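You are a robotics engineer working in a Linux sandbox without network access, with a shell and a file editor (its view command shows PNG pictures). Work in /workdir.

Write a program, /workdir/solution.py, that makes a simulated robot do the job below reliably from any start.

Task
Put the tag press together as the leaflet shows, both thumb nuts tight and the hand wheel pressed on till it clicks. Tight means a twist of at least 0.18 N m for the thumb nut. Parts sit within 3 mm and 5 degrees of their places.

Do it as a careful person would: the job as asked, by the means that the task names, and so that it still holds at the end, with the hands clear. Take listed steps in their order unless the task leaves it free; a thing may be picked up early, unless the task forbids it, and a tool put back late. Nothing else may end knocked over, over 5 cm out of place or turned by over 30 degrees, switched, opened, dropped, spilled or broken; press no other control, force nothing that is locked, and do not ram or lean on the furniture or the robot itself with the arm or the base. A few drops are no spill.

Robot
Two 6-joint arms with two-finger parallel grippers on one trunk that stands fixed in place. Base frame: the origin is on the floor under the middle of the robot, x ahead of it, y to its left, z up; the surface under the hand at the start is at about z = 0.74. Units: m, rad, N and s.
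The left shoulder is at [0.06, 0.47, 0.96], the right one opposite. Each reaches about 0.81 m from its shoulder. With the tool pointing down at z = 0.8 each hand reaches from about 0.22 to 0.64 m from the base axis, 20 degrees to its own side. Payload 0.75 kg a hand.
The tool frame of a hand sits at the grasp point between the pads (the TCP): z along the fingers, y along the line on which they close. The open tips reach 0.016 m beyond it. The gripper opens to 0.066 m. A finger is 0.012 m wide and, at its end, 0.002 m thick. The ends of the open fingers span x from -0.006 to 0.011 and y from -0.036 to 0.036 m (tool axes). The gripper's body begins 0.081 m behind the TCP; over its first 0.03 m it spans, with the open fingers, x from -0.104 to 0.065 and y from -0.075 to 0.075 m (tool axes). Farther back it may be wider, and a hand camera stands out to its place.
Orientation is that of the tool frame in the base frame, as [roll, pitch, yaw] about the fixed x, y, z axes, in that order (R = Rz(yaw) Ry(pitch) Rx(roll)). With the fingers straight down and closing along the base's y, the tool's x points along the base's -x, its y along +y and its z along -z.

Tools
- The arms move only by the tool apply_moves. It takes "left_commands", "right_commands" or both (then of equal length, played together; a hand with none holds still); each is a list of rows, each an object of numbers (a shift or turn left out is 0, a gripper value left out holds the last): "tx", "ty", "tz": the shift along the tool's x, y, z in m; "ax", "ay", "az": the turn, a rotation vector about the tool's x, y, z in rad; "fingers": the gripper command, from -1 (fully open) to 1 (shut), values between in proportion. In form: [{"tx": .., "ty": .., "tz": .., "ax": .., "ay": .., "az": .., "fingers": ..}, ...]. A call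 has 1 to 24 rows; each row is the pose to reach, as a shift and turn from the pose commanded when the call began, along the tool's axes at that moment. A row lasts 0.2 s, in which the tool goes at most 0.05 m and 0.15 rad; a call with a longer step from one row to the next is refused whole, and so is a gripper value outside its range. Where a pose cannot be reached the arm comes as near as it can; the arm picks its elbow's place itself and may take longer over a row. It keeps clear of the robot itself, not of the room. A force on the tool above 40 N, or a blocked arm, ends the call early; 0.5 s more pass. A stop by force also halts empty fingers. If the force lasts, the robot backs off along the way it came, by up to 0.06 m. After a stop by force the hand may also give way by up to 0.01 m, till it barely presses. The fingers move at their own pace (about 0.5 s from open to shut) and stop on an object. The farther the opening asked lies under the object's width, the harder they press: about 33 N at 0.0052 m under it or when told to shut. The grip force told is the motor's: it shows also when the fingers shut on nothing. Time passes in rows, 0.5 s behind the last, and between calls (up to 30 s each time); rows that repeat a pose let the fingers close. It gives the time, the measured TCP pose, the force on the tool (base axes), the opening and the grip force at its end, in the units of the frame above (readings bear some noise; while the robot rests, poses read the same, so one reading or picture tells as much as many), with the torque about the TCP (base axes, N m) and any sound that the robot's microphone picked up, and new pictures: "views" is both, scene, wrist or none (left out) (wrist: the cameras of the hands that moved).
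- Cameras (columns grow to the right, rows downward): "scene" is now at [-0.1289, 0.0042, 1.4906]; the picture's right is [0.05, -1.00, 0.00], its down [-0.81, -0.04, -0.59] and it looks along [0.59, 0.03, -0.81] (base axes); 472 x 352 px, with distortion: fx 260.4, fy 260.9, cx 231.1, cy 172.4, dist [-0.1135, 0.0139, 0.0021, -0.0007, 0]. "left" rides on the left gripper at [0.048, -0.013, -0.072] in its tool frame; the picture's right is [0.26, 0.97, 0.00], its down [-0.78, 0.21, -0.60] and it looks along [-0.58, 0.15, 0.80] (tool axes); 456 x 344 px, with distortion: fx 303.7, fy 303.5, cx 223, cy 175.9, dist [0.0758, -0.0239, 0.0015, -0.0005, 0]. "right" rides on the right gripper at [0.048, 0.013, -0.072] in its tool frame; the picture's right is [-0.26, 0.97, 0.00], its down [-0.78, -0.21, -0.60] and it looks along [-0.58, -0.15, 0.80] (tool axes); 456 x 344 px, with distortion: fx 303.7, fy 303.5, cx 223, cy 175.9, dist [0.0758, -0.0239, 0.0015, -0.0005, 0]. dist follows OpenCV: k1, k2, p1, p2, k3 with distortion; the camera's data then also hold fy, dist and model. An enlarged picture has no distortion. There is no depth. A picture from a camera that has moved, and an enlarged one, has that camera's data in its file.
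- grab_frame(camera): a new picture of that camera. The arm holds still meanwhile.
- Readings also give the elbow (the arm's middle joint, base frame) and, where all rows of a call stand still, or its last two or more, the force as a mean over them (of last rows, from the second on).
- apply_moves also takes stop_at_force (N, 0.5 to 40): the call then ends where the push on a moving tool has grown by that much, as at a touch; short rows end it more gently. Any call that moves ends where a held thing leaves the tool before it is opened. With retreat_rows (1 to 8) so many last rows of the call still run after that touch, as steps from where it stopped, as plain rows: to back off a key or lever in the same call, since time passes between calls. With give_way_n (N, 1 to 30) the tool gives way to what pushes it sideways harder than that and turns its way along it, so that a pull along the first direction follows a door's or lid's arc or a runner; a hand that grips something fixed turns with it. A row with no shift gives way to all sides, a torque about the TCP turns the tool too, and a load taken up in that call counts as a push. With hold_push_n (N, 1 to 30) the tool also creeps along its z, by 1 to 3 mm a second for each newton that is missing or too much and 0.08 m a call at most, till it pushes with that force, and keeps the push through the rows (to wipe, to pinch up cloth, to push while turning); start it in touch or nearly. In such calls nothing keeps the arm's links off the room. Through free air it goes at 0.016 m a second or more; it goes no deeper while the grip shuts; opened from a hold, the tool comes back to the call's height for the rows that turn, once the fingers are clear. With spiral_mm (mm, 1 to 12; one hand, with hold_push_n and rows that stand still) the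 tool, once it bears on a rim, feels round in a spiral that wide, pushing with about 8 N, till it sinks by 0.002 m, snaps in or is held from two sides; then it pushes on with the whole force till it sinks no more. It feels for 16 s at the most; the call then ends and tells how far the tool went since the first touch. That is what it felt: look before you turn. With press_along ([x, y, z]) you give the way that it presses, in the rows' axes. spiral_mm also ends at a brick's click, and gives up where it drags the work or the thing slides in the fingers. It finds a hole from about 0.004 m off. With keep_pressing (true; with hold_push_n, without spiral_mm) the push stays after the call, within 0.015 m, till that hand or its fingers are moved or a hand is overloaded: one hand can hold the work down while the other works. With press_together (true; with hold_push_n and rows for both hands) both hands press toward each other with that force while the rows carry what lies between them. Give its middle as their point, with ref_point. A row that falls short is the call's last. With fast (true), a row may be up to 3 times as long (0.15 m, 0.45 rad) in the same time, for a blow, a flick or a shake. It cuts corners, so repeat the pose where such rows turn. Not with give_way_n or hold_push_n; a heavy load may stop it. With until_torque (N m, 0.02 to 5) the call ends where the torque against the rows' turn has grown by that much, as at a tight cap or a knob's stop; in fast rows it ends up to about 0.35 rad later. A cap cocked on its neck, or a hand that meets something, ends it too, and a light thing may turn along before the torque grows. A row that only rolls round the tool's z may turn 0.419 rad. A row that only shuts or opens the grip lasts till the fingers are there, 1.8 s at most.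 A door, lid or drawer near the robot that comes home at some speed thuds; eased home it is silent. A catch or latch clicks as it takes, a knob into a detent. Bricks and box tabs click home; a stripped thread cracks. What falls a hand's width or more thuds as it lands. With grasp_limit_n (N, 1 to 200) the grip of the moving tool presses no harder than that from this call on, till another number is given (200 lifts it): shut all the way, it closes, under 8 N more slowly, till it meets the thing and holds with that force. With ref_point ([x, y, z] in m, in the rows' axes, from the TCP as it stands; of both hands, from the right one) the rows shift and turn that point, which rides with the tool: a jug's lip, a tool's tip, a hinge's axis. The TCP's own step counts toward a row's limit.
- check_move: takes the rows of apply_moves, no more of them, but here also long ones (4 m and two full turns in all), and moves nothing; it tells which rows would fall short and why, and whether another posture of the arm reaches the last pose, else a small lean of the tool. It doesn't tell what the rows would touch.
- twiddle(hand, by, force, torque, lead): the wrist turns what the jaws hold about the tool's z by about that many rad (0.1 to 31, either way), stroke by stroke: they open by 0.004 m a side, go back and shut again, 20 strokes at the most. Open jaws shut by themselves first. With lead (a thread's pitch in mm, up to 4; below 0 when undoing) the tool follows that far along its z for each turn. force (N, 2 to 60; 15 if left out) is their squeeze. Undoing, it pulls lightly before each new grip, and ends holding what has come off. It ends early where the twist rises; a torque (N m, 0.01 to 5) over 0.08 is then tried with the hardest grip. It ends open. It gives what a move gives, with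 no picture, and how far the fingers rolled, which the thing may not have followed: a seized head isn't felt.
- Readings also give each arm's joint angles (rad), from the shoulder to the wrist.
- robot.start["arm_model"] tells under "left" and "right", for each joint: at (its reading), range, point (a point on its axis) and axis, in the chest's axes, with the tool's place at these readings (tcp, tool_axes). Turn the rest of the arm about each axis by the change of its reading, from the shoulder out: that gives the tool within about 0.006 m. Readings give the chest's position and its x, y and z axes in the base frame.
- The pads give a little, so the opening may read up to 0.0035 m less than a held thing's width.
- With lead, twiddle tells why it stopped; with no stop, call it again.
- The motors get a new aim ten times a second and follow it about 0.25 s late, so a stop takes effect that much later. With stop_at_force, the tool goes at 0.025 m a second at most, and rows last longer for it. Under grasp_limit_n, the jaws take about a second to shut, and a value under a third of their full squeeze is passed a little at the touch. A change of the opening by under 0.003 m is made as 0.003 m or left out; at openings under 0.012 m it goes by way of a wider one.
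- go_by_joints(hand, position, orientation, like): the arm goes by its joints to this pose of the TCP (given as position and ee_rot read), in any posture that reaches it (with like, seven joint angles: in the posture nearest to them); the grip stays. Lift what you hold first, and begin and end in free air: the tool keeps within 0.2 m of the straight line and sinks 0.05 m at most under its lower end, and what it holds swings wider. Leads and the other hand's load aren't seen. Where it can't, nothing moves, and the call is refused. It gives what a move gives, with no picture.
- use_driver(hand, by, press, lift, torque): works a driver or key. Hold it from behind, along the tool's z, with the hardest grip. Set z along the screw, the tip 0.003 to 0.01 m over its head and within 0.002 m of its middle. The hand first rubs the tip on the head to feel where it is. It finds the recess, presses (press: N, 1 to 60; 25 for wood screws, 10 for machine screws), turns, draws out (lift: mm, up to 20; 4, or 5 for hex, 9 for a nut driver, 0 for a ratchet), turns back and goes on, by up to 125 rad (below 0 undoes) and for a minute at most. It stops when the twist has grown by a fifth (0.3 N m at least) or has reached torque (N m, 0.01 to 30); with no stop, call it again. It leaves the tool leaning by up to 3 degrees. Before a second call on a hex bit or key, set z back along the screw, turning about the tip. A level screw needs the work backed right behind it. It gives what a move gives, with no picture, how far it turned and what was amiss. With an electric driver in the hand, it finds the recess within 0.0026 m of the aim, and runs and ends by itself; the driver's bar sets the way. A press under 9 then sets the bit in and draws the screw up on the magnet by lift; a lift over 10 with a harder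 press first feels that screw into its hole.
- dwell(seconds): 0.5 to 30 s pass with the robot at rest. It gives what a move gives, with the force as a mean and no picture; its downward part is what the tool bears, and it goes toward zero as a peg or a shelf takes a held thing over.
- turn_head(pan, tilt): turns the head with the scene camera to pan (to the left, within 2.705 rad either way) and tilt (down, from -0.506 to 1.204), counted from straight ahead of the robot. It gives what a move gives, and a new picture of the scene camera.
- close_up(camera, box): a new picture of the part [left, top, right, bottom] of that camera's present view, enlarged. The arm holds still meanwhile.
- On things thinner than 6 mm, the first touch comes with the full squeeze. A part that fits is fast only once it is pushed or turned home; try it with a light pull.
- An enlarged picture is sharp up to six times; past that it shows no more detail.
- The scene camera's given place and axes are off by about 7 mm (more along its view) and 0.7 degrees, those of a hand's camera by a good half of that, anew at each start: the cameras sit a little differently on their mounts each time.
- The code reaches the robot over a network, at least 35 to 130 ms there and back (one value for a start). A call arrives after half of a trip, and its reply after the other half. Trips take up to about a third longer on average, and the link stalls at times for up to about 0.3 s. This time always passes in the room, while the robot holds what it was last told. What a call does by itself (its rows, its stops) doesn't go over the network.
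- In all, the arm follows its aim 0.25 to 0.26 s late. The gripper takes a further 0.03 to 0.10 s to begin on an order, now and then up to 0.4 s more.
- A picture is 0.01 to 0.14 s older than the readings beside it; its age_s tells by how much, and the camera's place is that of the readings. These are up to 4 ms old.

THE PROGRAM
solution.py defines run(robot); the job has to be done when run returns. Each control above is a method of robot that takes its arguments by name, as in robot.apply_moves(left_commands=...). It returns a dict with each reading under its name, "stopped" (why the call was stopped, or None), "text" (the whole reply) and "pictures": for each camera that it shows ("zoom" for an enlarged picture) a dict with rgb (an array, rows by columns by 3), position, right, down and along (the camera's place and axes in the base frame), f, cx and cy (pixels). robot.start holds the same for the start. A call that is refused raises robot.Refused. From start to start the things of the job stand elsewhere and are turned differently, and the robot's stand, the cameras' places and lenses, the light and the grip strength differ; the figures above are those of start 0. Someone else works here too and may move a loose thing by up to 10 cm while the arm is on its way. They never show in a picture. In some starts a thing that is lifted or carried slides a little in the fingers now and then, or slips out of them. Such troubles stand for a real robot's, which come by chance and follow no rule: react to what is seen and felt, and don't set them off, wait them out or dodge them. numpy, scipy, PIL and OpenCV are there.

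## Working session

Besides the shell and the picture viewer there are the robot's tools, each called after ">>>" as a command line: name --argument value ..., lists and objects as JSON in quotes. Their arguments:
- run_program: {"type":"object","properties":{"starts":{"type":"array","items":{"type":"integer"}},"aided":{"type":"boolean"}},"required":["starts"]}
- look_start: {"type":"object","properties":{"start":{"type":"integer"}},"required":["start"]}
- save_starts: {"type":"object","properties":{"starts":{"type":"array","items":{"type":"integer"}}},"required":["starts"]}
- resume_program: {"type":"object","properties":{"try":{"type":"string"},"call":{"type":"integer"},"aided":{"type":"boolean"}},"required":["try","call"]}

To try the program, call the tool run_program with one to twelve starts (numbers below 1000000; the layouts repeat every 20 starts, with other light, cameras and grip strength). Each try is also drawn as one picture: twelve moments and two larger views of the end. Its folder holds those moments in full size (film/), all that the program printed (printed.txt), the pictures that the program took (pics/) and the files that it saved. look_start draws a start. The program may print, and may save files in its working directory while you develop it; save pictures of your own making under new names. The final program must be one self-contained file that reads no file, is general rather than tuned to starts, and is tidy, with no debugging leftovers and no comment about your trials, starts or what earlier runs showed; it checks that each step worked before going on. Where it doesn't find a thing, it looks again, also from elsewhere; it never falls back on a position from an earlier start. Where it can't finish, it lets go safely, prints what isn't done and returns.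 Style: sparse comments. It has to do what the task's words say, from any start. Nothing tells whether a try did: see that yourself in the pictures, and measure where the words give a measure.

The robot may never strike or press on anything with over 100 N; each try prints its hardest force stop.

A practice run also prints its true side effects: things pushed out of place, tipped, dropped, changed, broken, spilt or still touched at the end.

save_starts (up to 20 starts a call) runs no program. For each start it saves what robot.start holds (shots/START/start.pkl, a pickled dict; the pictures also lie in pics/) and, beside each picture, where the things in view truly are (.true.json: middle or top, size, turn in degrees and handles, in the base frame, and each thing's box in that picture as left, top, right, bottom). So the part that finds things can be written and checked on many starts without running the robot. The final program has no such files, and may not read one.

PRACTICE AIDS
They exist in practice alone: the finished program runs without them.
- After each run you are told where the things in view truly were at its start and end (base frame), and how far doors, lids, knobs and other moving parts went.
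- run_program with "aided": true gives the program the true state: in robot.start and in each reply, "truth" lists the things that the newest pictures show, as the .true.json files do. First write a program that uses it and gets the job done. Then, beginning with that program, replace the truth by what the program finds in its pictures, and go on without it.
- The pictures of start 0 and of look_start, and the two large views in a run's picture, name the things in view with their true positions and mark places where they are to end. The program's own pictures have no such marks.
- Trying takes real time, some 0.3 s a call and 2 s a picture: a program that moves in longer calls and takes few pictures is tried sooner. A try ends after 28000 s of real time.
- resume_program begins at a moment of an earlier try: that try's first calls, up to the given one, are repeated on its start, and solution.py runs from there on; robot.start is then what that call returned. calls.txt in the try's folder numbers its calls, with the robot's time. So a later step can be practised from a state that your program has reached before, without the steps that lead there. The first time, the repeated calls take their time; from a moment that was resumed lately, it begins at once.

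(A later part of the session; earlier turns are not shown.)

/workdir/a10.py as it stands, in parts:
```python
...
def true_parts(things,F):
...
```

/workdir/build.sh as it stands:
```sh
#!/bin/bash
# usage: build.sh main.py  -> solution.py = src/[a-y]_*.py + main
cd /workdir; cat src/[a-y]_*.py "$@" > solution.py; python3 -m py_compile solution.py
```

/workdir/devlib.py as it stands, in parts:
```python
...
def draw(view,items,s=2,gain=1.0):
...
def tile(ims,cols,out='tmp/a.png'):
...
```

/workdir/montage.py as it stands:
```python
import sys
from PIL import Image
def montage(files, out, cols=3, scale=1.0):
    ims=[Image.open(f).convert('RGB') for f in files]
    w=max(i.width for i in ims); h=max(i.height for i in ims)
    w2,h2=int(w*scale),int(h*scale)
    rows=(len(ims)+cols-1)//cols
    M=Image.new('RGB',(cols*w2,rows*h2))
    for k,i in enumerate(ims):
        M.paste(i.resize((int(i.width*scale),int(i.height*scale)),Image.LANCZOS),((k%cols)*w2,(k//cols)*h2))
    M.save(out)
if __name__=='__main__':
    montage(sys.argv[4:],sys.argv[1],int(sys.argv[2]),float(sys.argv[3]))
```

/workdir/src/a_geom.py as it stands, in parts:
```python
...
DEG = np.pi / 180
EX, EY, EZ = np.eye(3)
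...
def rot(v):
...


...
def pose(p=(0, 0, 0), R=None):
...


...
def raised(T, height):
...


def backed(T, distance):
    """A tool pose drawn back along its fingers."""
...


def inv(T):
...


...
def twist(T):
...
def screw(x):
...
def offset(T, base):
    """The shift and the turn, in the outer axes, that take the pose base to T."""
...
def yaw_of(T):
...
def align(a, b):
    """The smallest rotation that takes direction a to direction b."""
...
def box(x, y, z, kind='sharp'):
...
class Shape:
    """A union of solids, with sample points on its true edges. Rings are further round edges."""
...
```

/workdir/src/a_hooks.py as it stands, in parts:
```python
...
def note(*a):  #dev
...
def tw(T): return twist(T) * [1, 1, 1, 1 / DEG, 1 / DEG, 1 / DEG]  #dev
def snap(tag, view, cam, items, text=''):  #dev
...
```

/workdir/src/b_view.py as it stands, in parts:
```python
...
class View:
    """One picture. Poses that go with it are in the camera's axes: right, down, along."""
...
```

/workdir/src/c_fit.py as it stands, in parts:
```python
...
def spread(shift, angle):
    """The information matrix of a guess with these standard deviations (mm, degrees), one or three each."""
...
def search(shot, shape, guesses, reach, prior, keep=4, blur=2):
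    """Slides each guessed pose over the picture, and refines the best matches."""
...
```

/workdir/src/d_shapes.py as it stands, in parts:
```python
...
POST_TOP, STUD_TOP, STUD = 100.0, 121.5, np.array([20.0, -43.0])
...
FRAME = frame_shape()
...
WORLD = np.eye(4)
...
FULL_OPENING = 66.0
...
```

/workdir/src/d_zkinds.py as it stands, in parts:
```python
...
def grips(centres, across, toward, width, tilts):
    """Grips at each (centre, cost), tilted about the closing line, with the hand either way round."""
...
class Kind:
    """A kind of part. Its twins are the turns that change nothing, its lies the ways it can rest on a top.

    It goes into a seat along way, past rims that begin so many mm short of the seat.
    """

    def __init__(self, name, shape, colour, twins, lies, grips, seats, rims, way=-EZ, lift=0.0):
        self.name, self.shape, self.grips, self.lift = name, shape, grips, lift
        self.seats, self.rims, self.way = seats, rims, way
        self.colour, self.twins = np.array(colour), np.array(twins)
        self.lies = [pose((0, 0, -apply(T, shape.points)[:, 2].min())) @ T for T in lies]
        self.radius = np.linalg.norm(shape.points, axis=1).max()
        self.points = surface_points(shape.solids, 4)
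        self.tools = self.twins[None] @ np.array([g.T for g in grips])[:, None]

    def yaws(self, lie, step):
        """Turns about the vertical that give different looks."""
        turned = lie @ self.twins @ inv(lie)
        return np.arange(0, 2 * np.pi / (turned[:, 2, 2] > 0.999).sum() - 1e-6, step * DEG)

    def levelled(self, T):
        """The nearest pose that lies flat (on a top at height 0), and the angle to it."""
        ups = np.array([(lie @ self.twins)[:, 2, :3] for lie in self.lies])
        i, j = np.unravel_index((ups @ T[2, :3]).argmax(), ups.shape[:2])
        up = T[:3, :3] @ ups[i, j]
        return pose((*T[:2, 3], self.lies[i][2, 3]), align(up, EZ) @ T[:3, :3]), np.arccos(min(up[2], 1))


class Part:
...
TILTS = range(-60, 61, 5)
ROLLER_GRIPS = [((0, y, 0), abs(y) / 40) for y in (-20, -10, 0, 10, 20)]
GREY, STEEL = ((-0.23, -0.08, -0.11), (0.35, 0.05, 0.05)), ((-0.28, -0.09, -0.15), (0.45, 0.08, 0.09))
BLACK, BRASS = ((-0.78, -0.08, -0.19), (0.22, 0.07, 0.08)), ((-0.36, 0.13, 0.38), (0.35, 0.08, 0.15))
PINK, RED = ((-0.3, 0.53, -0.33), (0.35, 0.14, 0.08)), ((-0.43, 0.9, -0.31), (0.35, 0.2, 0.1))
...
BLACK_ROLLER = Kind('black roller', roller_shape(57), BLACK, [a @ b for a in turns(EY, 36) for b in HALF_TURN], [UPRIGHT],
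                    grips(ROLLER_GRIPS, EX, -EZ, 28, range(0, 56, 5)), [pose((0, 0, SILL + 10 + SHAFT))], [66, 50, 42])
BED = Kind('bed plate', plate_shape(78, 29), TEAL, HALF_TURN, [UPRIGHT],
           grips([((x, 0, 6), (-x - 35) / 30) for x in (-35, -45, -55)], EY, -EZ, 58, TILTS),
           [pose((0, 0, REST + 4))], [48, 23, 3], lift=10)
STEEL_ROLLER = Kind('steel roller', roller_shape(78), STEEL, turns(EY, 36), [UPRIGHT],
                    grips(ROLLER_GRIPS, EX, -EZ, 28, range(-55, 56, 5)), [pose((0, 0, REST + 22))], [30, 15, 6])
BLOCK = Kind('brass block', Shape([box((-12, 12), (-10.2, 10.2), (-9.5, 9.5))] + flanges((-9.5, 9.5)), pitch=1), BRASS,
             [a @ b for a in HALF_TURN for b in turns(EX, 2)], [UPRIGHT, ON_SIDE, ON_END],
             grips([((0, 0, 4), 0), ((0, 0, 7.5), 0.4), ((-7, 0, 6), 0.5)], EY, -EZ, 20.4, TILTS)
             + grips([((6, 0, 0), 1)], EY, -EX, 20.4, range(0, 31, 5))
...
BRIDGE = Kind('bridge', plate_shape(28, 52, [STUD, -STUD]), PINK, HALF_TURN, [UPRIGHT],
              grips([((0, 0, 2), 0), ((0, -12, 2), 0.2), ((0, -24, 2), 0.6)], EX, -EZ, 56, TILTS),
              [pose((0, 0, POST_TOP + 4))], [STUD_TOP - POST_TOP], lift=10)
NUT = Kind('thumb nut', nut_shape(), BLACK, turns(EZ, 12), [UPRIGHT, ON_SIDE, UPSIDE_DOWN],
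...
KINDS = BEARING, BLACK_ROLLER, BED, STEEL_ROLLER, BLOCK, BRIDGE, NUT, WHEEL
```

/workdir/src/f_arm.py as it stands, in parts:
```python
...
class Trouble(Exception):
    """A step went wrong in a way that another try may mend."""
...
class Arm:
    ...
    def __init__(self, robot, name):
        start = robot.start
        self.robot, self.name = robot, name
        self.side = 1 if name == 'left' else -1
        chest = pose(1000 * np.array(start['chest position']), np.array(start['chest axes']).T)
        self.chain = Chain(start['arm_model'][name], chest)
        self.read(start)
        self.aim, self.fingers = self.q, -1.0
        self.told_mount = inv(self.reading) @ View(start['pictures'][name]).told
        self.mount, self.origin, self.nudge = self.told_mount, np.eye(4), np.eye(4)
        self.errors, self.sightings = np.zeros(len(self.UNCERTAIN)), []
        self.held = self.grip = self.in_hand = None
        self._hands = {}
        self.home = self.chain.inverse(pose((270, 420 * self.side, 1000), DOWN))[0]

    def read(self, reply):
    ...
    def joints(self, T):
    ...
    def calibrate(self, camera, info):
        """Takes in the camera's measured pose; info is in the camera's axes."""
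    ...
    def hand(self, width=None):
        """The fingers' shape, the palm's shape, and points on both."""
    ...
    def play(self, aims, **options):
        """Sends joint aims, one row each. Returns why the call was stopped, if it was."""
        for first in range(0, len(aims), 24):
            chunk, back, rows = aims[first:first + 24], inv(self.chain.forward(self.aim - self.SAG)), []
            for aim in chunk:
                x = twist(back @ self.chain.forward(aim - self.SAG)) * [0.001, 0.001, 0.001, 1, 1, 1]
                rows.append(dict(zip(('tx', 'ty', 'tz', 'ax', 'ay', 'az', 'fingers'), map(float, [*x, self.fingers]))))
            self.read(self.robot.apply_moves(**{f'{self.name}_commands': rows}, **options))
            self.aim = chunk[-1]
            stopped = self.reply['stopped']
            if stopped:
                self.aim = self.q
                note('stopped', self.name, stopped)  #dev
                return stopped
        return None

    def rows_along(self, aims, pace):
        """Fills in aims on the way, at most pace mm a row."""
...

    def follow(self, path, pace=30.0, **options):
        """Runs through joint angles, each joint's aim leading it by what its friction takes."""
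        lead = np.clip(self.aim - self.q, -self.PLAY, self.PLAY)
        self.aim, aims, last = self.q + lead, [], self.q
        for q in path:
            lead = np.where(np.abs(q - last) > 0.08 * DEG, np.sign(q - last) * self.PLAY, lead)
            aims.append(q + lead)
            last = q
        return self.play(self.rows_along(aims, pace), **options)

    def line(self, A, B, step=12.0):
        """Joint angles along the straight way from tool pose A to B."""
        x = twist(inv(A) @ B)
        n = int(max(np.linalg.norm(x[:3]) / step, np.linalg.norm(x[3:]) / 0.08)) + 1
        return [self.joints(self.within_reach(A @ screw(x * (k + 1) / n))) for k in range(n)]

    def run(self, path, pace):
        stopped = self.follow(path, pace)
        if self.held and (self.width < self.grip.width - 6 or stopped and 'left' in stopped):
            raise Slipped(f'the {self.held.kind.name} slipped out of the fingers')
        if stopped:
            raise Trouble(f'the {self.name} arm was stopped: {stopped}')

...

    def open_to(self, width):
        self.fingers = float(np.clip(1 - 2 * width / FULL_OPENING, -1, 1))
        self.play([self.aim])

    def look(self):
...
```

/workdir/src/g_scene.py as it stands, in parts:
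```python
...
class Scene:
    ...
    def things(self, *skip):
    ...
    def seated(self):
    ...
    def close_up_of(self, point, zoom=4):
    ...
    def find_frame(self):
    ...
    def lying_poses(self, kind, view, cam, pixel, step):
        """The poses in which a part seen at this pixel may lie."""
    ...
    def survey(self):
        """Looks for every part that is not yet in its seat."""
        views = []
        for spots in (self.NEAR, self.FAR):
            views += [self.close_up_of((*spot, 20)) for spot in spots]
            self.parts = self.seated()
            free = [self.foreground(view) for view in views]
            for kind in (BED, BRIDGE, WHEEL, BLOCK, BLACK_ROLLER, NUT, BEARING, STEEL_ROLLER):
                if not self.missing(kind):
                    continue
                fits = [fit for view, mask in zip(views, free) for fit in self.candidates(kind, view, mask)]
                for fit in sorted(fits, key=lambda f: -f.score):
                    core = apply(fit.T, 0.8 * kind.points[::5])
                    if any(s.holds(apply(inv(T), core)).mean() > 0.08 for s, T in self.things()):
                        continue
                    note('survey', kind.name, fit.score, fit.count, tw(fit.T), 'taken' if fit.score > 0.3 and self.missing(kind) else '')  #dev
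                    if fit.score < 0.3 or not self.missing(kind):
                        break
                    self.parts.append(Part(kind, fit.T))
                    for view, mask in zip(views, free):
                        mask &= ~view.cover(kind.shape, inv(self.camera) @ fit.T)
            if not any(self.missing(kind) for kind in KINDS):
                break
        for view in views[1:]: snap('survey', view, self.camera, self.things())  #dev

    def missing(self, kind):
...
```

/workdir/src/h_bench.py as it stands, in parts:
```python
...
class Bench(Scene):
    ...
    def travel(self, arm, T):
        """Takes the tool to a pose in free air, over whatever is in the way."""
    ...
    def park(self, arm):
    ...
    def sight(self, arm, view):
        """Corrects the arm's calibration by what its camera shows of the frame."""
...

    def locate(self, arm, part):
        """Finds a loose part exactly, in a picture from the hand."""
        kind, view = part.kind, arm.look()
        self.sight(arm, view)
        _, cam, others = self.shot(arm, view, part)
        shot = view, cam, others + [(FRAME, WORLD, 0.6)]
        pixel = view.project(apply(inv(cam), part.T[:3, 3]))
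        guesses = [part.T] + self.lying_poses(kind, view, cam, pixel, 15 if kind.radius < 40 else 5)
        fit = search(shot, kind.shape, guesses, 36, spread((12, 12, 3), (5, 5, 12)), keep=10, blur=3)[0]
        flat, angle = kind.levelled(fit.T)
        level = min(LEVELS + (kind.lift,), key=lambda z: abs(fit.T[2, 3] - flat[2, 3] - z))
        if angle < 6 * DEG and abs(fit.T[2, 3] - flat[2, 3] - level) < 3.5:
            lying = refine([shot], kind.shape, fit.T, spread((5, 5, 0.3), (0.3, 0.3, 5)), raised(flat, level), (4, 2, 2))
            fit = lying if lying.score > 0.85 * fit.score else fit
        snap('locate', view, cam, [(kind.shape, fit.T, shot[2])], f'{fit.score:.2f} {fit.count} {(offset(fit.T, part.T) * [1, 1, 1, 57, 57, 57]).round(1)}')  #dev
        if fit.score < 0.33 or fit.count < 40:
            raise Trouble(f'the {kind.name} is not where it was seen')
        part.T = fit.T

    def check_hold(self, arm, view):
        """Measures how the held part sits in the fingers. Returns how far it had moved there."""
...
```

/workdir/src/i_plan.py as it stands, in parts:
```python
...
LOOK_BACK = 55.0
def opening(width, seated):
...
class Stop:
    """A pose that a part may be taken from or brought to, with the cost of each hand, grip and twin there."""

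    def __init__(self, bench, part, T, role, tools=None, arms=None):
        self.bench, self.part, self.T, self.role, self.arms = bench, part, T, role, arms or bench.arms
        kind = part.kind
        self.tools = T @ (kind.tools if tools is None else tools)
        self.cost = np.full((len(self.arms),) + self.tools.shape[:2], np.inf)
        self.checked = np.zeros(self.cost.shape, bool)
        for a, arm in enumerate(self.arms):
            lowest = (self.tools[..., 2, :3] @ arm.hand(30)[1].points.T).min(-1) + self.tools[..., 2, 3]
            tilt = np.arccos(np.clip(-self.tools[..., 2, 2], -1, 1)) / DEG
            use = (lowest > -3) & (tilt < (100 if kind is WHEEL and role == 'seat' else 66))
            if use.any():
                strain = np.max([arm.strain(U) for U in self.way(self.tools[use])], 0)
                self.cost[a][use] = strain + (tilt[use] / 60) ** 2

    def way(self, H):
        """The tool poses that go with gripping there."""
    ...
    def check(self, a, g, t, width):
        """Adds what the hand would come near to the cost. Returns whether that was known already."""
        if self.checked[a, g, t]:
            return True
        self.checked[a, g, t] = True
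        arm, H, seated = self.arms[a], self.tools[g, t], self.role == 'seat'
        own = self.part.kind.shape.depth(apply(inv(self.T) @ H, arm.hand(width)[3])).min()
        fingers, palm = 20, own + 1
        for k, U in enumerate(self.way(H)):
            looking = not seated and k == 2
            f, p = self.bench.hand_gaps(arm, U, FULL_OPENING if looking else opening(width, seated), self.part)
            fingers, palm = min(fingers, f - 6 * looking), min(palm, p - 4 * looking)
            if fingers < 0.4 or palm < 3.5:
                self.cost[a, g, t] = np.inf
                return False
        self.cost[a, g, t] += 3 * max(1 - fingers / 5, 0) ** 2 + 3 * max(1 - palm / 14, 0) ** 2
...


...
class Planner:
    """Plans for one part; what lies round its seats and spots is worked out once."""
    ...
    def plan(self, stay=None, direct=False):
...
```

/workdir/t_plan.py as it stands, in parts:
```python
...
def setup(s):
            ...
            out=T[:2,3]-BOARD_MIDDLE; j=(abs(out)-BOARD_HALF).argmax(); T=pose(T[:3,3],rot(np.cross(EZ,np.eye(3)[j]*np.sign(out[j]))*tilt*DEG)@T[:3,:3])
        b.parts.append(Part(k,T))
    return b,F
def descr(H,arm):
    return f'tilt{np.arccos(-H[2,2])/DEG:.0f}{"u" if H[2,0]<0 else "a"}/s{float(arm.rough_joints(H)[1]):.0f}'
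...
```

```bash
cd /workdir && python3 montage.py tmp/a.png 3 1 runs/001_start0/pics/00[2-7]_zoom.png && python3 montage.py tmp/b.png 3 1 runs/001_start0/pics/00[189]_zoom.png runs/001_start0/pics/010_zoom.png runs/003_start1/pics/006_right.png runs/003_start1/pics/026_right.png
```

```text
(no output)
```

View /workdir/tmp/a.png

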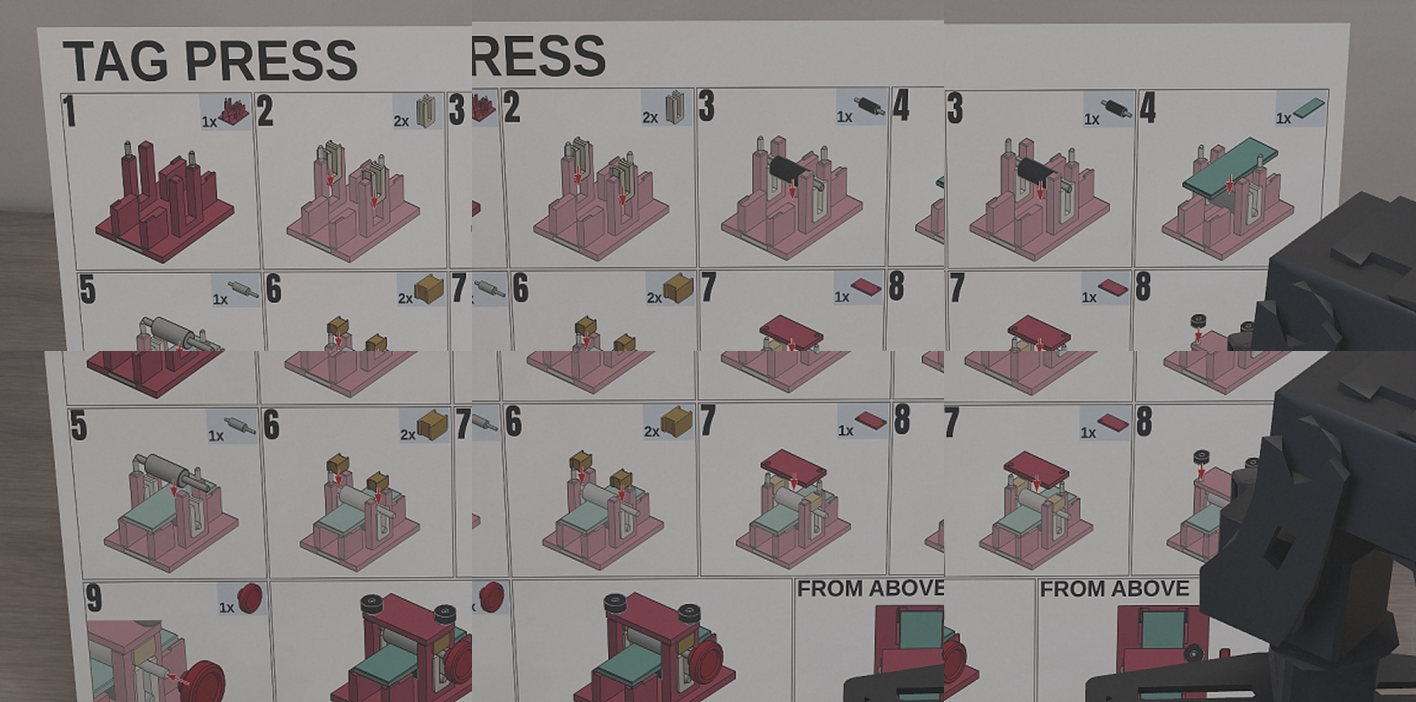

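View /workdir/tmp/b.png

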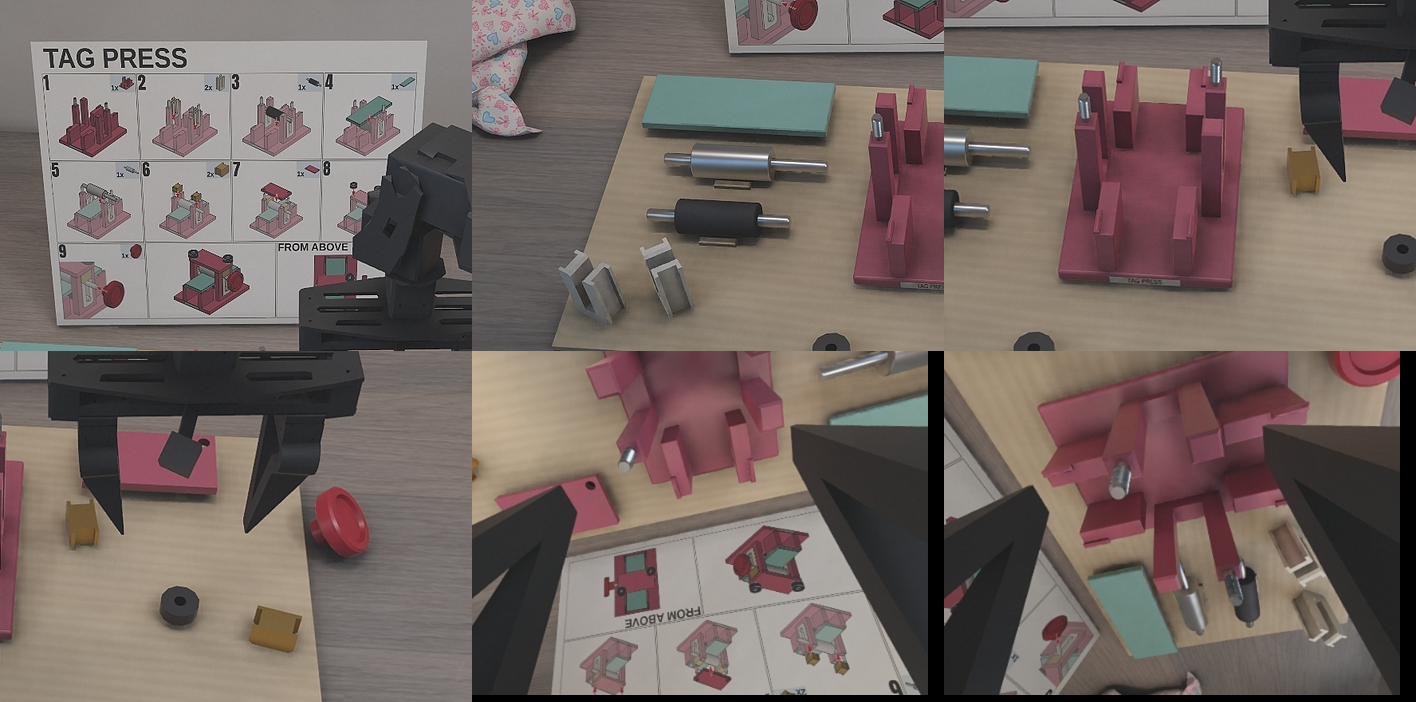

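```bash
cd /workdir && cat > t1.py <<'E'
from a10 import *
out,cal,F,st=pickle.load(open(f'runs/010_start7/log.pkl','rb'))
V=[View(o['pictures']['zoom']) for o in out[1:]]
f=search((V[0],V[0].told,[]),FRAME,[F],30,spread(10,1))[0]; cam=inv(f.T)@V[0].told
v=V[1]
rail=Shape([box((-14,-11),(-15,15),(0,3))])
P=true_parts(st['truth'],F)
im=draw(v,[(rail,inv(cam)@pose((-35,175,0))),(rail,inv(cam)@pose((25,175,0)))],s=4,gain=1.4)
tile([im[350:1000,400:1500]],1)
E
python3 t1.py; python3 montage.py tmp/b.png 4 0.8 runs/004_start1/pics/0{07,13,18,24,30,35,41,46,52,59,65,71}_zoom.png
```

```text
(no output)
```

View /workdir/tmp/a.png

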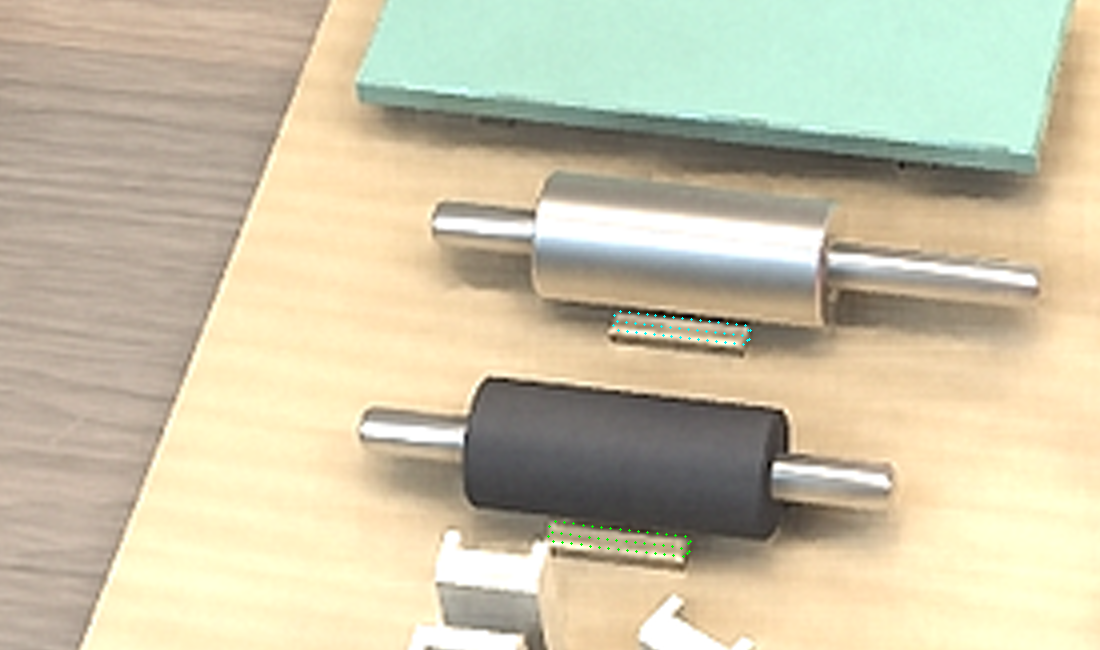

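View /workdir/tmp/b.png

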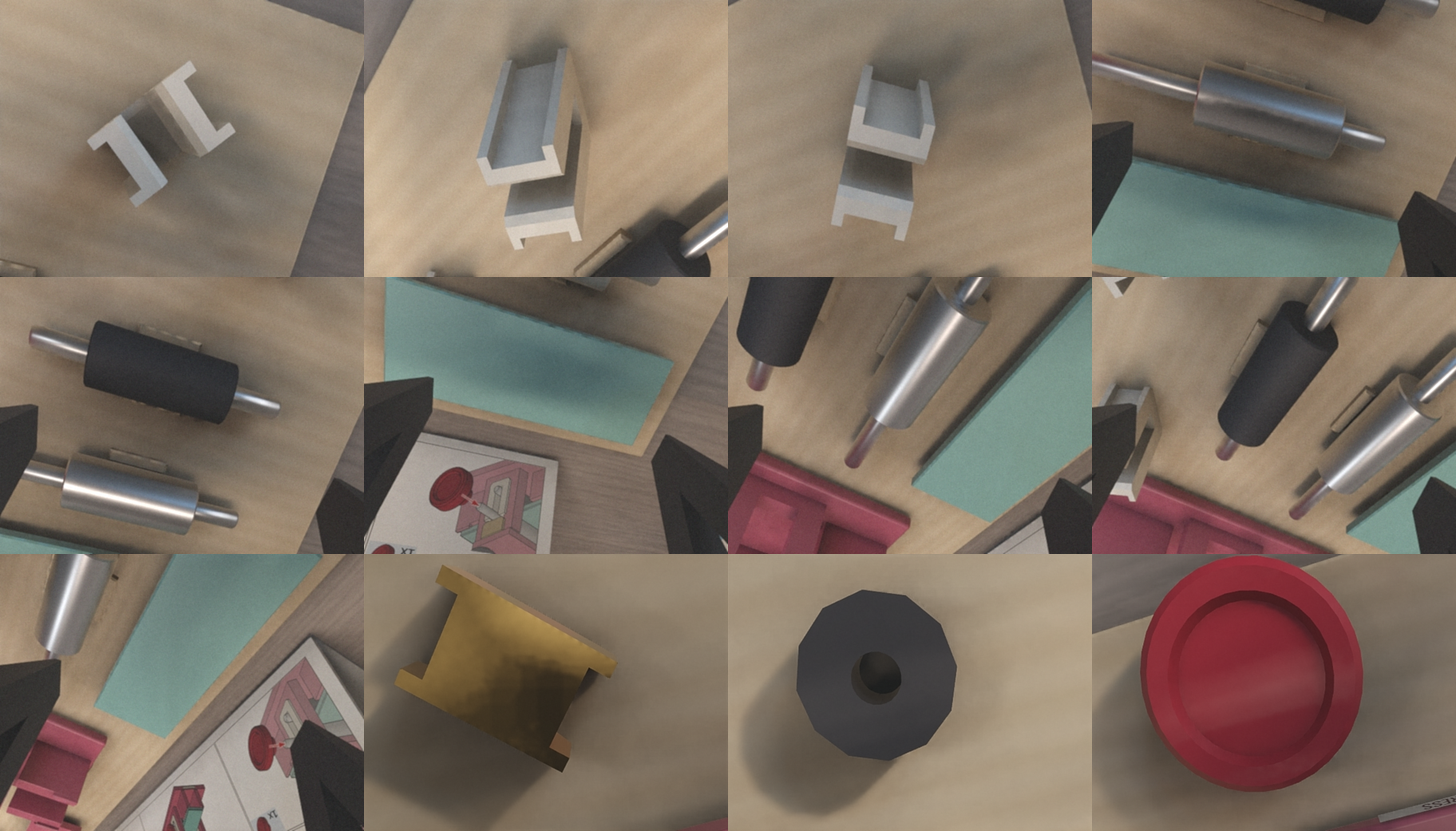

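```bash
cd /workdir && python3 - <<'E'
import re
p='src/d_zkinds.py'; s=open(p).read()
s=s.replace("""    It goes into a seat along way, past rims that begin so many mm short of the seat.
    \"\"\"

    def __init__(self, name, shape, colour, twins, lies, grips, seats, rims, way=-EZ, lift=0.0):
        self.name, self.shape, self.grips, self.lift = name, shape, grips, lift""","""    It goes into a seat along way, past rims that begin so many mm short of the seat. It may lie ready on a stand.
    \"\"\"

    def __init__(self, name, shape, colour, twins, lies, grips, seats, rims, way=-EZ, stand=None, lift=0.0):
        self.name, self.shape, self.grips, self.stand, self.lift = name, shape, grips, stand, lift""")
s=s.replace("""ROLLER_GRIPS = [((0, y, 0), abs(y) / 40) for y in (-20, -10, 0, 10, 20)]
""","""ROLLER_GRIPS = [((0, y, 0), abs(y) / 40) for y in (-20, -10, 0, 10, 20)]
RAILS = Shape([box((-17, 17), (-16, 16), (0, 3.2), 'plain')])
""")
s=s.replace("[66, 50, 42])","[66, 50, 42], stand=RAILS)").replace("[30, 15, 6])","[30, 15, 6], stand=RAILS)")
s=s.replace("[48, 23, 3], lift=10)","[48, 23, 3], stand=Shape([box((-55, 55), (-28, 28), (0, 10), 'plain')]), lift=10)")
s=s.replace("[STUD_TOP - POST_TOP], lift=10)","[STUD_TOP - POST_TOP], stand=Shape([box((-27, 27), (-45, 45), (0, 10), 'plain')]), lift=10)")
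s=s.replace("grips([((0, 0, 4), 0), ((0, 0, 7.5), 0.4), ((-7, 0, 6), 0.5)], EY, -EZ, 20.4, TILTS)","grips([((0, 0, 4), 0), ((0, 0, 8), 0.3), ((0, 0, 10.5), 0.8), ((-7, 0, 9), 0.8)], EY, -EZ, 20.4, TILTS)")
s=s.replace("grips([((0, 0, 2), 0), ((0, -12, 2), 0.2), ((0, -24, 2), 0.6)], EX, -EZ, 56, TILTS)","grips([((0, y, z), -y / 40 + z / 10) for y in (0, -12, -24) for z in (2, 7)], EX, -EZ, 56, TILTS)")
open(p,'w').write(s)
p='t_plan.py'; s=open(p).read()
s=s.replace("        b.parts.append(Part(k,T))\n","        b.parts.append(Part(k,T))\n        if k.stand: b.stands.append((k.stand,pose((*T[:2,3],0),T[:3,:3])))\n")
open(p,'w').write(s)
E
cat > t_plan2.py <<'E'
from t_plan import *
for s in map(int,sys.argv[1:]):
    b,F=setup(s); print('start',s,F[:2,3],end=' ')
    for kind in KINDS:
        for k,T in enumerate(kind.seats):
            p=[p for p in b.parts if p.kind is kind and p.seat is None][0]
            if kind in (BLACK_ROLLER,STEEL_ROLLER,BED,BRIDGE):
                m=Planner(b,p).plan(direct=True)
                if m:
                    a=b.arms.index(m.arm); g=kind.grips.index(m.grip); H=m.to.tools[g,m.to.cost[a,g].argmin()]
                    print(f' {kind.name[:3]}[{m.arm.name[0]} c{m.cost:.1f} {descr(m.tool,m.arm)}->{descr(H,m.arm)}]',end='')
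                else: print(f' {kind.name[:3]} NONE',end='')
            p.T,p.seat=T,k
    print()
E
python3 t_plan2.py 0 1 3 4 5 6 7 8 19
```

```text
start 0 [500.  90.]  bla[l c3.9 tilt0a/s153->tilt20a/s78] bed[l c5.0 tilt10a/s64->tilt10a/s82] ste[l c3.6 tilt10a/s113->tilt10a/s45] bri NONE
start 1 [450. -60.]  bla NONE bed[l c7.5 tilt45a/s96->tilt45a/s37] ste[l c6.1 tilt30a/s118->tilt31a/s42] bri[r c2.9 tilt10a/s84->tilt10a/s59]
start 3 [500. -60.]  bla NONE bed[l c11.2 tilt45a/s54->tilt45a/s25] ste NONE bri[r c4.1 tilt25a/s54->tilt25a/s57]
start 4 [450.  40.]  bla[l c4.3 tilt0a/s171->tilt20a/s73] bed[l c4.6 tilt10a/s99->tilt10a/s76] ste[l c3.5 tilt10a/s138->tilt10a/s50] bri[r c4.2 tilt30a/s75->tilt30a/s49]
start 5 [400.  40.]  bla[l c4.7 tilt0a/s210->tilt10a/s81] bed[l c4.5 tilt0a/s133->tilt0a/s85] ste[l c3.1 tilt5a/s173->tilt5a/s70] bri[r c3.1 tilt20a/s97->tilt20a/s47]
start 6 [500. -10.]  bla[l c9.8 tilt10a/s116->tilt22a/s22] bed[l c7.4 tilt45u/s61->tilt45u/s60] ste[l c6.0 tilt20a/s87->tilt22a/s29] bri[r c5.3 tilt30a/s51->tilt30a/s51]
start 7 [500.  40.]  bla[l c4.8 tilt0a/s129->tilt20a/s41] bed[l c5.8 tilt10a/s51->tilt10a/s45] ste[l c4.5 tilt30a/s112->tilt30a/s46] bri[r c7.1 tilt40a/s43->tilt40a/s41]
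start 8 [450.  90.]  bla[l c4.0 tilt0a/s197->tilt20u/s112] bed[l c4.5 tilt0a/s104->tilt0a/s94] ste[l c3.1 tilt0a/s144->tilt0a/s59] bri[r c5.7 tilt40a/s69->tilt40a/s45]
start 19 [400. -10.]  bla[l c5.2 tilt0a/s177->tilt20a/s58] bed[l c4.7 tilt10a/s125->tilt10a/s59] ste[l c3.6 tilt10a/s154->tilt10a/s45] bri[r c2.8 tilt10a/s104->tilt10a/s56]
```

```bash
cd /workdir && python3 - <<'E'
p='src/f_arm.py'; s=open(p).read()
old=s[s.index("    def follow(self, path"):s.index("    def line(self")]
new='''    def follow(self, path, pace=30.0, touching=False, **options):
        """Runs through joint angles, each joint's aim leading it by what its friction takes.

        In free air the path sets out from where the arm is, in touch from where it was last sent.
        """
        if not touching:
            self.lead, self.target = np.clip(self.aim - self.q, -self.PLAY, self.PLAY), self.q
            self.aim = self.q + self.lead
        aims = []
        for q in path:
            step, self.target = q - self.target, q
            self.lead = np.where(np.abs(step) > 0.08 * DEG, np.sign(step) * self.PLAY, self.lead)
            aims.append(q + self.lead)
        return self.play(self.rows_along(aims, pace), **options)

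'''
s=s.replace(old,new)
s=s.replace("self.aim, self.fingers = self.q, -1.0","self.aim, self.target, self.lead, self.fingers = self.q, self.q, np.zeros(6), -1.0")
s=s.replace("                self.aim = self.q\n","                self.aim = self.target = self.q\n")
s=s.replace('''    def run(self, path, pace):
        stopped = self.follow(path, pace)
''','''    def run(self, path, pace, touching=False):
        stopped = self.follow(path, pace, touching)
''')
s=s.replace('''    def open_to(self, width):
        self.fingers = float(np.clip(1 - 2 * width / FULL_OPENING, -1, 1))
        self.play([self.aim])
''','''    def push(self, *poses, pace=4.0):
        """Goes on through tool poses that may lie beyond what the hand touches."""
        ends = (self.tool(self.target),) + poses
        self.run([q for A, B in zip(ends, poses) for q in self.line(A, B)], pace, True)

    def set_opening(self, width):
        self.fingers = float(np.clip(1 - 2 * width / FULL_OPENING, -1, 1))

    def open_to(self, width):
        self.set_opening(width)
        self.play([self.aim])
''')
open(p,'w').write(s)
p='src/g_scene.py'; s=open(p).read()
s=s.replace('''        for view in views[1:]: snap('survey', view, self.camera, self.things())  #dev
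''','''        self.stands = self.stands or [(p.kind.stand, pose((*p.T[:2, 3], 0), rot(EZ * yaw_of(p.T))))
                                      for p in self.parts if p.kind.stand]
        for view in views[1:]: snap('survey', view, self.camera, self.things())  #dev
''')
open(p,'w').write(s)
p='src/h_bench.py'; s=open(p).read()
s=s.replace('''    def locate(self, arm, part):
        """Finds a loose part exactly, in a picture from the hand."""''','''    def locate(self, arm, part, known=False):
        """Finds a loose part exactly, in a picture from the hand."""''')
s=s.replace('''        guesses = [part.T] + self.lying_poses(kind, view, cam, pixel, 15 if kind.radius < 40 else 5)
''','''        guesses = [part.T] + ([] if known else self.lying_poses(kind, view, cam, pixel, 15 if kind.radius < 40 else 5))
''')
open(p,'w').write(s)
E
cat > src/j_steps.py <<'E'


# ---------------------------------------------------------------- the steps of the job

class Assembly(Bench):
    def fetch(self, kind):
        """Picks up a loose part of this kind. Returns the move that it was taken for."""
        planners = [Planner(self, p) for p in self.parts if p.kind is kind and p.seat is None]
        options = [(move.cost, k, move) for k, move in enumerate(p.plan() for p in planners) if move]
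        if not options:
            raise Trouble(f'no {kind.name} is in sight and in reach')
        _, k, move = min(options)
        for _ in range(4):
            arm = move.arm
            note('PLAN', kind.name, arm.name, move.cost, move.hops, move.to.role, tw(move.to.T)[:3], 'grip', tw(move.grip.T), 'tool', tw(move.tool))  #dev
            if not arm.sightings:
                self.calibrate(arm)
            arm.set_opening(FULL_OPENING)
            self.travel(arm, backed(move.tool, LOOK_BACK))
            self.locate(arm, move.part)
            move = planners[k].plan(stay=arm)
            if not move:
                break
            if move.arm is arm and np.abs(arm.joints(backed(move.tool, LOOK_BACK)) - arm.q).max() < 20 * DEG:
                self.grasp(move)
                return move
        raise Trouble(f'no grip was found for the {kind.name}')

    def grasp(self, move):
        arm, part, grip = move.arm, move.part, move.grip
        on_part = inv(part.T) @ move.tool
        self.travel(arm, backed(move.tool, 28))
        self.locate(arm, part, known=True)
        tool = part.T @ on_part
        if np.linalg.norm(tool[:3, 3] - move.tool[:3, 3]) > 6:
            raise Trouble(f'the {part.kind.name} has moved')
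        arm.open_to(opening(grip.width, False))
        for back in (18, 10, 4, 0):
            arm.move(raised(backed(tool, back), 0.7), 5)
        miss = twist(inv(tool) @ arm.tool())
        arm.open_to(0)
        arm.play([arm.aim] * 2)
        note('GRASP', part.kind.name, 'miss', tw(screw(miss)), 'after', tw(inv(tool) @ arm.tool()), 'width', arm.width, grip.width, arm.reply[f'{arm.name}_grip_force'])  #dev
        if not -5.5 < arm.width - grip.width < 2.5:
            arm.open_to(opening(grip.width, False))
            arm.move(backed(tool, 40))
            raise Trouble(f'the fingers missed the {part.kind.name}')
        self.parts.remove(part)
        arm.held, arm.grip = part, grip
        arm.in_hand = inv(on_part @ screw(twist(inv(tool) @ arm.tool()) * [1, 0, 1, 0, 1, 0]))
        arm.move(raised(tool, 22), 7)
        self.check_hold(arm, arm.look())

    def watch(self, arm):
        """Measures anew how the held part and the frame lie before the hand."""
        view = arm.look()
        moved = self.check_hold(arm, view)
        self.sight(arm, view)
        return moved

    def best_turn(self, arm, stop):
        """The stop's pose, turned to suit the way that the held part sits in the fingers."""
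        twins = arm.held.kind.twins
        again = Stop(self, arm.held, stop.T, stop.role, (twins @ inv(arm.in_hand))[None], [arm], slack=2.0)
        cost = again.cost[0, 0]
        while np.isfinite(cost.min()) and not again.check(0, 0, cost.argmin(), arm.grip.width):
            pass
        return stop.T @ twins[cost.argmin()] if np.isfinite(cost.min()) else None

    def let_go(self, arm, T, seated):
        part = arm.held
        arm.push(arm.tool())
        arm.held, part.T = None, T
        self.parts.append(part)
        arm.open_to(opening(arm.grip.width, seated))
        arm.play([arm.aim] * 2)

    def put_down(self, arm, T):
        at = lambda height: raised(T, height) @ inv(arm.in_hand)
        self.travel(arm, at(20))
        self.watch(arm)
        for height in (10, 4):
            arm.move(at(height), 5)
        arm.push(at(-2), pace=2)
        self.let_go(arm, T, False)
        arm.move(backed(arm.tool(), 30), 7)

    def short(self, arm, goal):
        """How far the held part is from its seat, along its way."""
        return (goal - arm.tool() @ arm.in_hand)[:3, 3] @ arm.held.kind.way

    def insert(self, arm, goal):
        """Brings the held part past each rim to its seat; where it is held up, it is lifted and aimed anew."""
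        kind = arm.held.kind
        at = lambda short, shift=np.zeros(3): pose(shift - kind.way * short) @ goal @ inv(arm.in_hand)
        err = lambda: (offset(arm.tool() @ arm.in_hand, goal) * [1, 1, 1, 57.3, 57.3, 57.3])  #dev
        self.travel(arm, at(kind.rims[0] + 16))
        self.watch(arm)
        arm.move(at(kind.rims[0] + 9), 5)
        self.watch(arm)
        across = align(-EZ, kind.way)[:, :2]
        for rim in kind.rims:
            for attempt in range(14):
                shift = across @ (np.sqrt(max(attempt - 1, 0)) * 0.7 * np.array([np.cos(2.4 * attempt), np.sin(2.4 * attempt)]))
                for short in (rim + 10, rim + 5.5, rim + 2.5):
                    if self.short(arm, goal) > short + 1:
                        arm.move(at(short, shift), 4)
                note('  over rim', rim, attempt, err())  #dev
                arm.move(at(rim - 5, shift), 2.5)
                arm.play([arm.aim])
                note('  pushed', err(), arm.force)  #dev
                if self.short(arm, goal) < rim - min(2.2, rim / 2):
                    break
                if attempt % 3 == 0:
                    self.watch(arm)
                arm.push(at(rim + 6, shift))
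            else:
                raise Trouble(f'the {kind.name} does not go in')
        for attempt in range(5):
            arm.push(at(-3 - 2 * attempt), pace=4)
            arm.play([arm.aim])
            note('  down', err(), arm.force)  #dev
            if self.short(arm, goal) < 1.2:
                break
            arm.push(*[at(-3 - 2 * attempt, across @ (2.5 * np.array([np.cos(a), np.sin(a)]))) for a in np.arange(8) * np.pi / 2])
        self.watch(arm)
        note('  home', err(), arm.force)  #dev

    def inspect(self, arm, part):
        """Looks how far a part is off its seat."""
        view = arm.look()
        self.sight(arm, view)
        _, cam, others = self.shot(arm, view, part)
        shot = view, cam, others + [(FRAME, WORLD, 0.3)]
        fit = search(shot, part.kind.shape, [part.T], 14, spread(2.5, 3), keep=3)[0]
        off = offset(fit.T, part.T)
        snap('inspect', view, cam, [(part.kind.shape, fit.T, shot[2])], f'{fit.score:.2f} {fit.count} {(off * [1, 1, 1, 57, 57, 57]).round(1)}')  #dev
        return fit

    def fit_part(self, kind):
        move = self.fetch(kind)
        arm, part = move.arm, move.part
        goal = self.best_turn(arm, move.to)
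        if goal is None:
            raise Trouble(f'the {kind.name} sits badly in the fingers')
        if move.to.role != 'seat':
            self.put_down(arm, goal)
            return
        self.insert(arm, goal)
        self.let_go(arm, goal, True)
        arm.move(pose(-kind.way * 12) @ arm.tool(), 4)
        arm.move(pose(-kind.way * max(kind.rims[0], 20)) @ goal @ inv(arm.in_hand), 8)
        part.seat = next(k for k, T in enumerate(kind.seats) if T is move.to.T)
        self.inspect(arm, part)
E
python3 - <<'E'
p='/workdir/src/i_plan.py'; s=open(p).read()
s=s.replace("def __init__(self, bench, part, T, role, tools=None, arms=None):\n        self.bench, self.part, self.T, self.role, self.arms = bench, part, T, role, arms or bench.arms\n",
"def __init__(self, bench, part, T, role, tools=None, arms=None, slack=0.0):\n        self.bench, self.part, self.T, self.role, self.arms = bench, part, T, role, arms or bench.arms\n        self.slack = slack\n")
s=s.replace("if fingers < 0.4 or palm < 3.5:","if fingers < 0.4 - self.slack or palm < 3.5 - self.slack:")
open(p,'w').write(s)
E
cat > exp/m1.py <<'E'


def run(robot):
    job = Assembly(robot)
    for arm in job.arms:
        job.park(arm)
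    job.find_frame()
    for arm in job.arms:
        arm.origin = job.origin
    job.survey()
    try:
        for kind in KINDS[:6]:
            for _ in range(6):
                if sum(p.kind is kind for p in job.seated()) < len(kind.seats):
                    note('=====', kind.name, robot.start['t'], job.arms[0].reply['t'], job.arms[1].reply['t'])
                    job.fit_part(kind)
    except Trouble as e:
        print(e)
    snap('end', job.close_up_of((0, 0, 50), 5), job.camera, [])
E
./build.sh exp/m1.py
```

```text
(no output)
```

>>> run_program --starts '[4]'

```text
start 4: the program ran to its end; ended at 172 s after 93 calls; force stops 0; side effects: none; picture: runs/011_start4/film.png
truly, at the start (base frame, m): forked bearing middle [0.349, 0.288, 0.772], turned 71.0 degrees; brass pressure block middle [0.522, -0.224, 0.755], turned -96.0 degrees; forked bearing middle [0.349, 0.131, 0.772], turned 94.0 degrees; brass pressure block middle [0.399, -0.225, 0.755], turned 161.0 degrees; black roller middle [0.415, 0.215, 0.76], turned 0.0 degrees; steel roller middle [0.475, 0.204, 0.76], turned 1.0 degrees; press bed plate middle [0.54, 0.222, 0.76], turned 0.0 degrees; press bridge middle [0.538, -0.12, 0.76], turned -90.0 degrees; thumb nut middle [0.464, -0.16, 0.754], turned -47.0 degrees; thumb nut middle [0.385, -0.132, 0.754], turned -127.0 degrees; hand wheel middle [0.315, 0.033, 0.76], turned 44.0 degrees; tag press frame middle [0.45, 0.04, 0.807], turned -90.0 degrees; tag press board middle [0.44, 0.04, 0.748], turned -90.0 degrees; tag press leaflet middle [0.727, 0.013, 0.873], turned -93.0 degrees
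truly, at the end (base frame, m): forked bearing middle [0.334, 0.199, 0.762], turned 120.0 degrees; brass pressure block middle [0.522, -0.224, 0.755], turned -96.0 degrees; forked bearing middle [0.45, 0.083, 0.796], turned -90.0 degrees; brass pressure block middle [0.399, -0.225, 0.755], turned 161.0 degrees; black roller middle [0.415, 0.215, 0.76], turned 0.0 degrees; steel roller middle [0.475, 0.204, 0.76], turned 1.0 degrees; press bed plate middle [0.54, 0.222, 0.76], turned 0.0 degrees; press bridge middle [0.538, -0.12, 0.76], turned -90.0 degrees; thumb nut middle [0.464, -0.16, 0.754], turned -47.0 degrees; thumb nut middle [0.385, -0.132, 0.754], turned -127.0 degrees; hand wheel middle [0.315, 0.033, 0.76], turned 44.0 degrees; tag press frame middle [0.45, 0.04, 0.807], turned -90.0 degrees; tag press board middle [0.44, 0.04, 0.748], turned -90.0 degrees
no grip was found for the forked bearing
```

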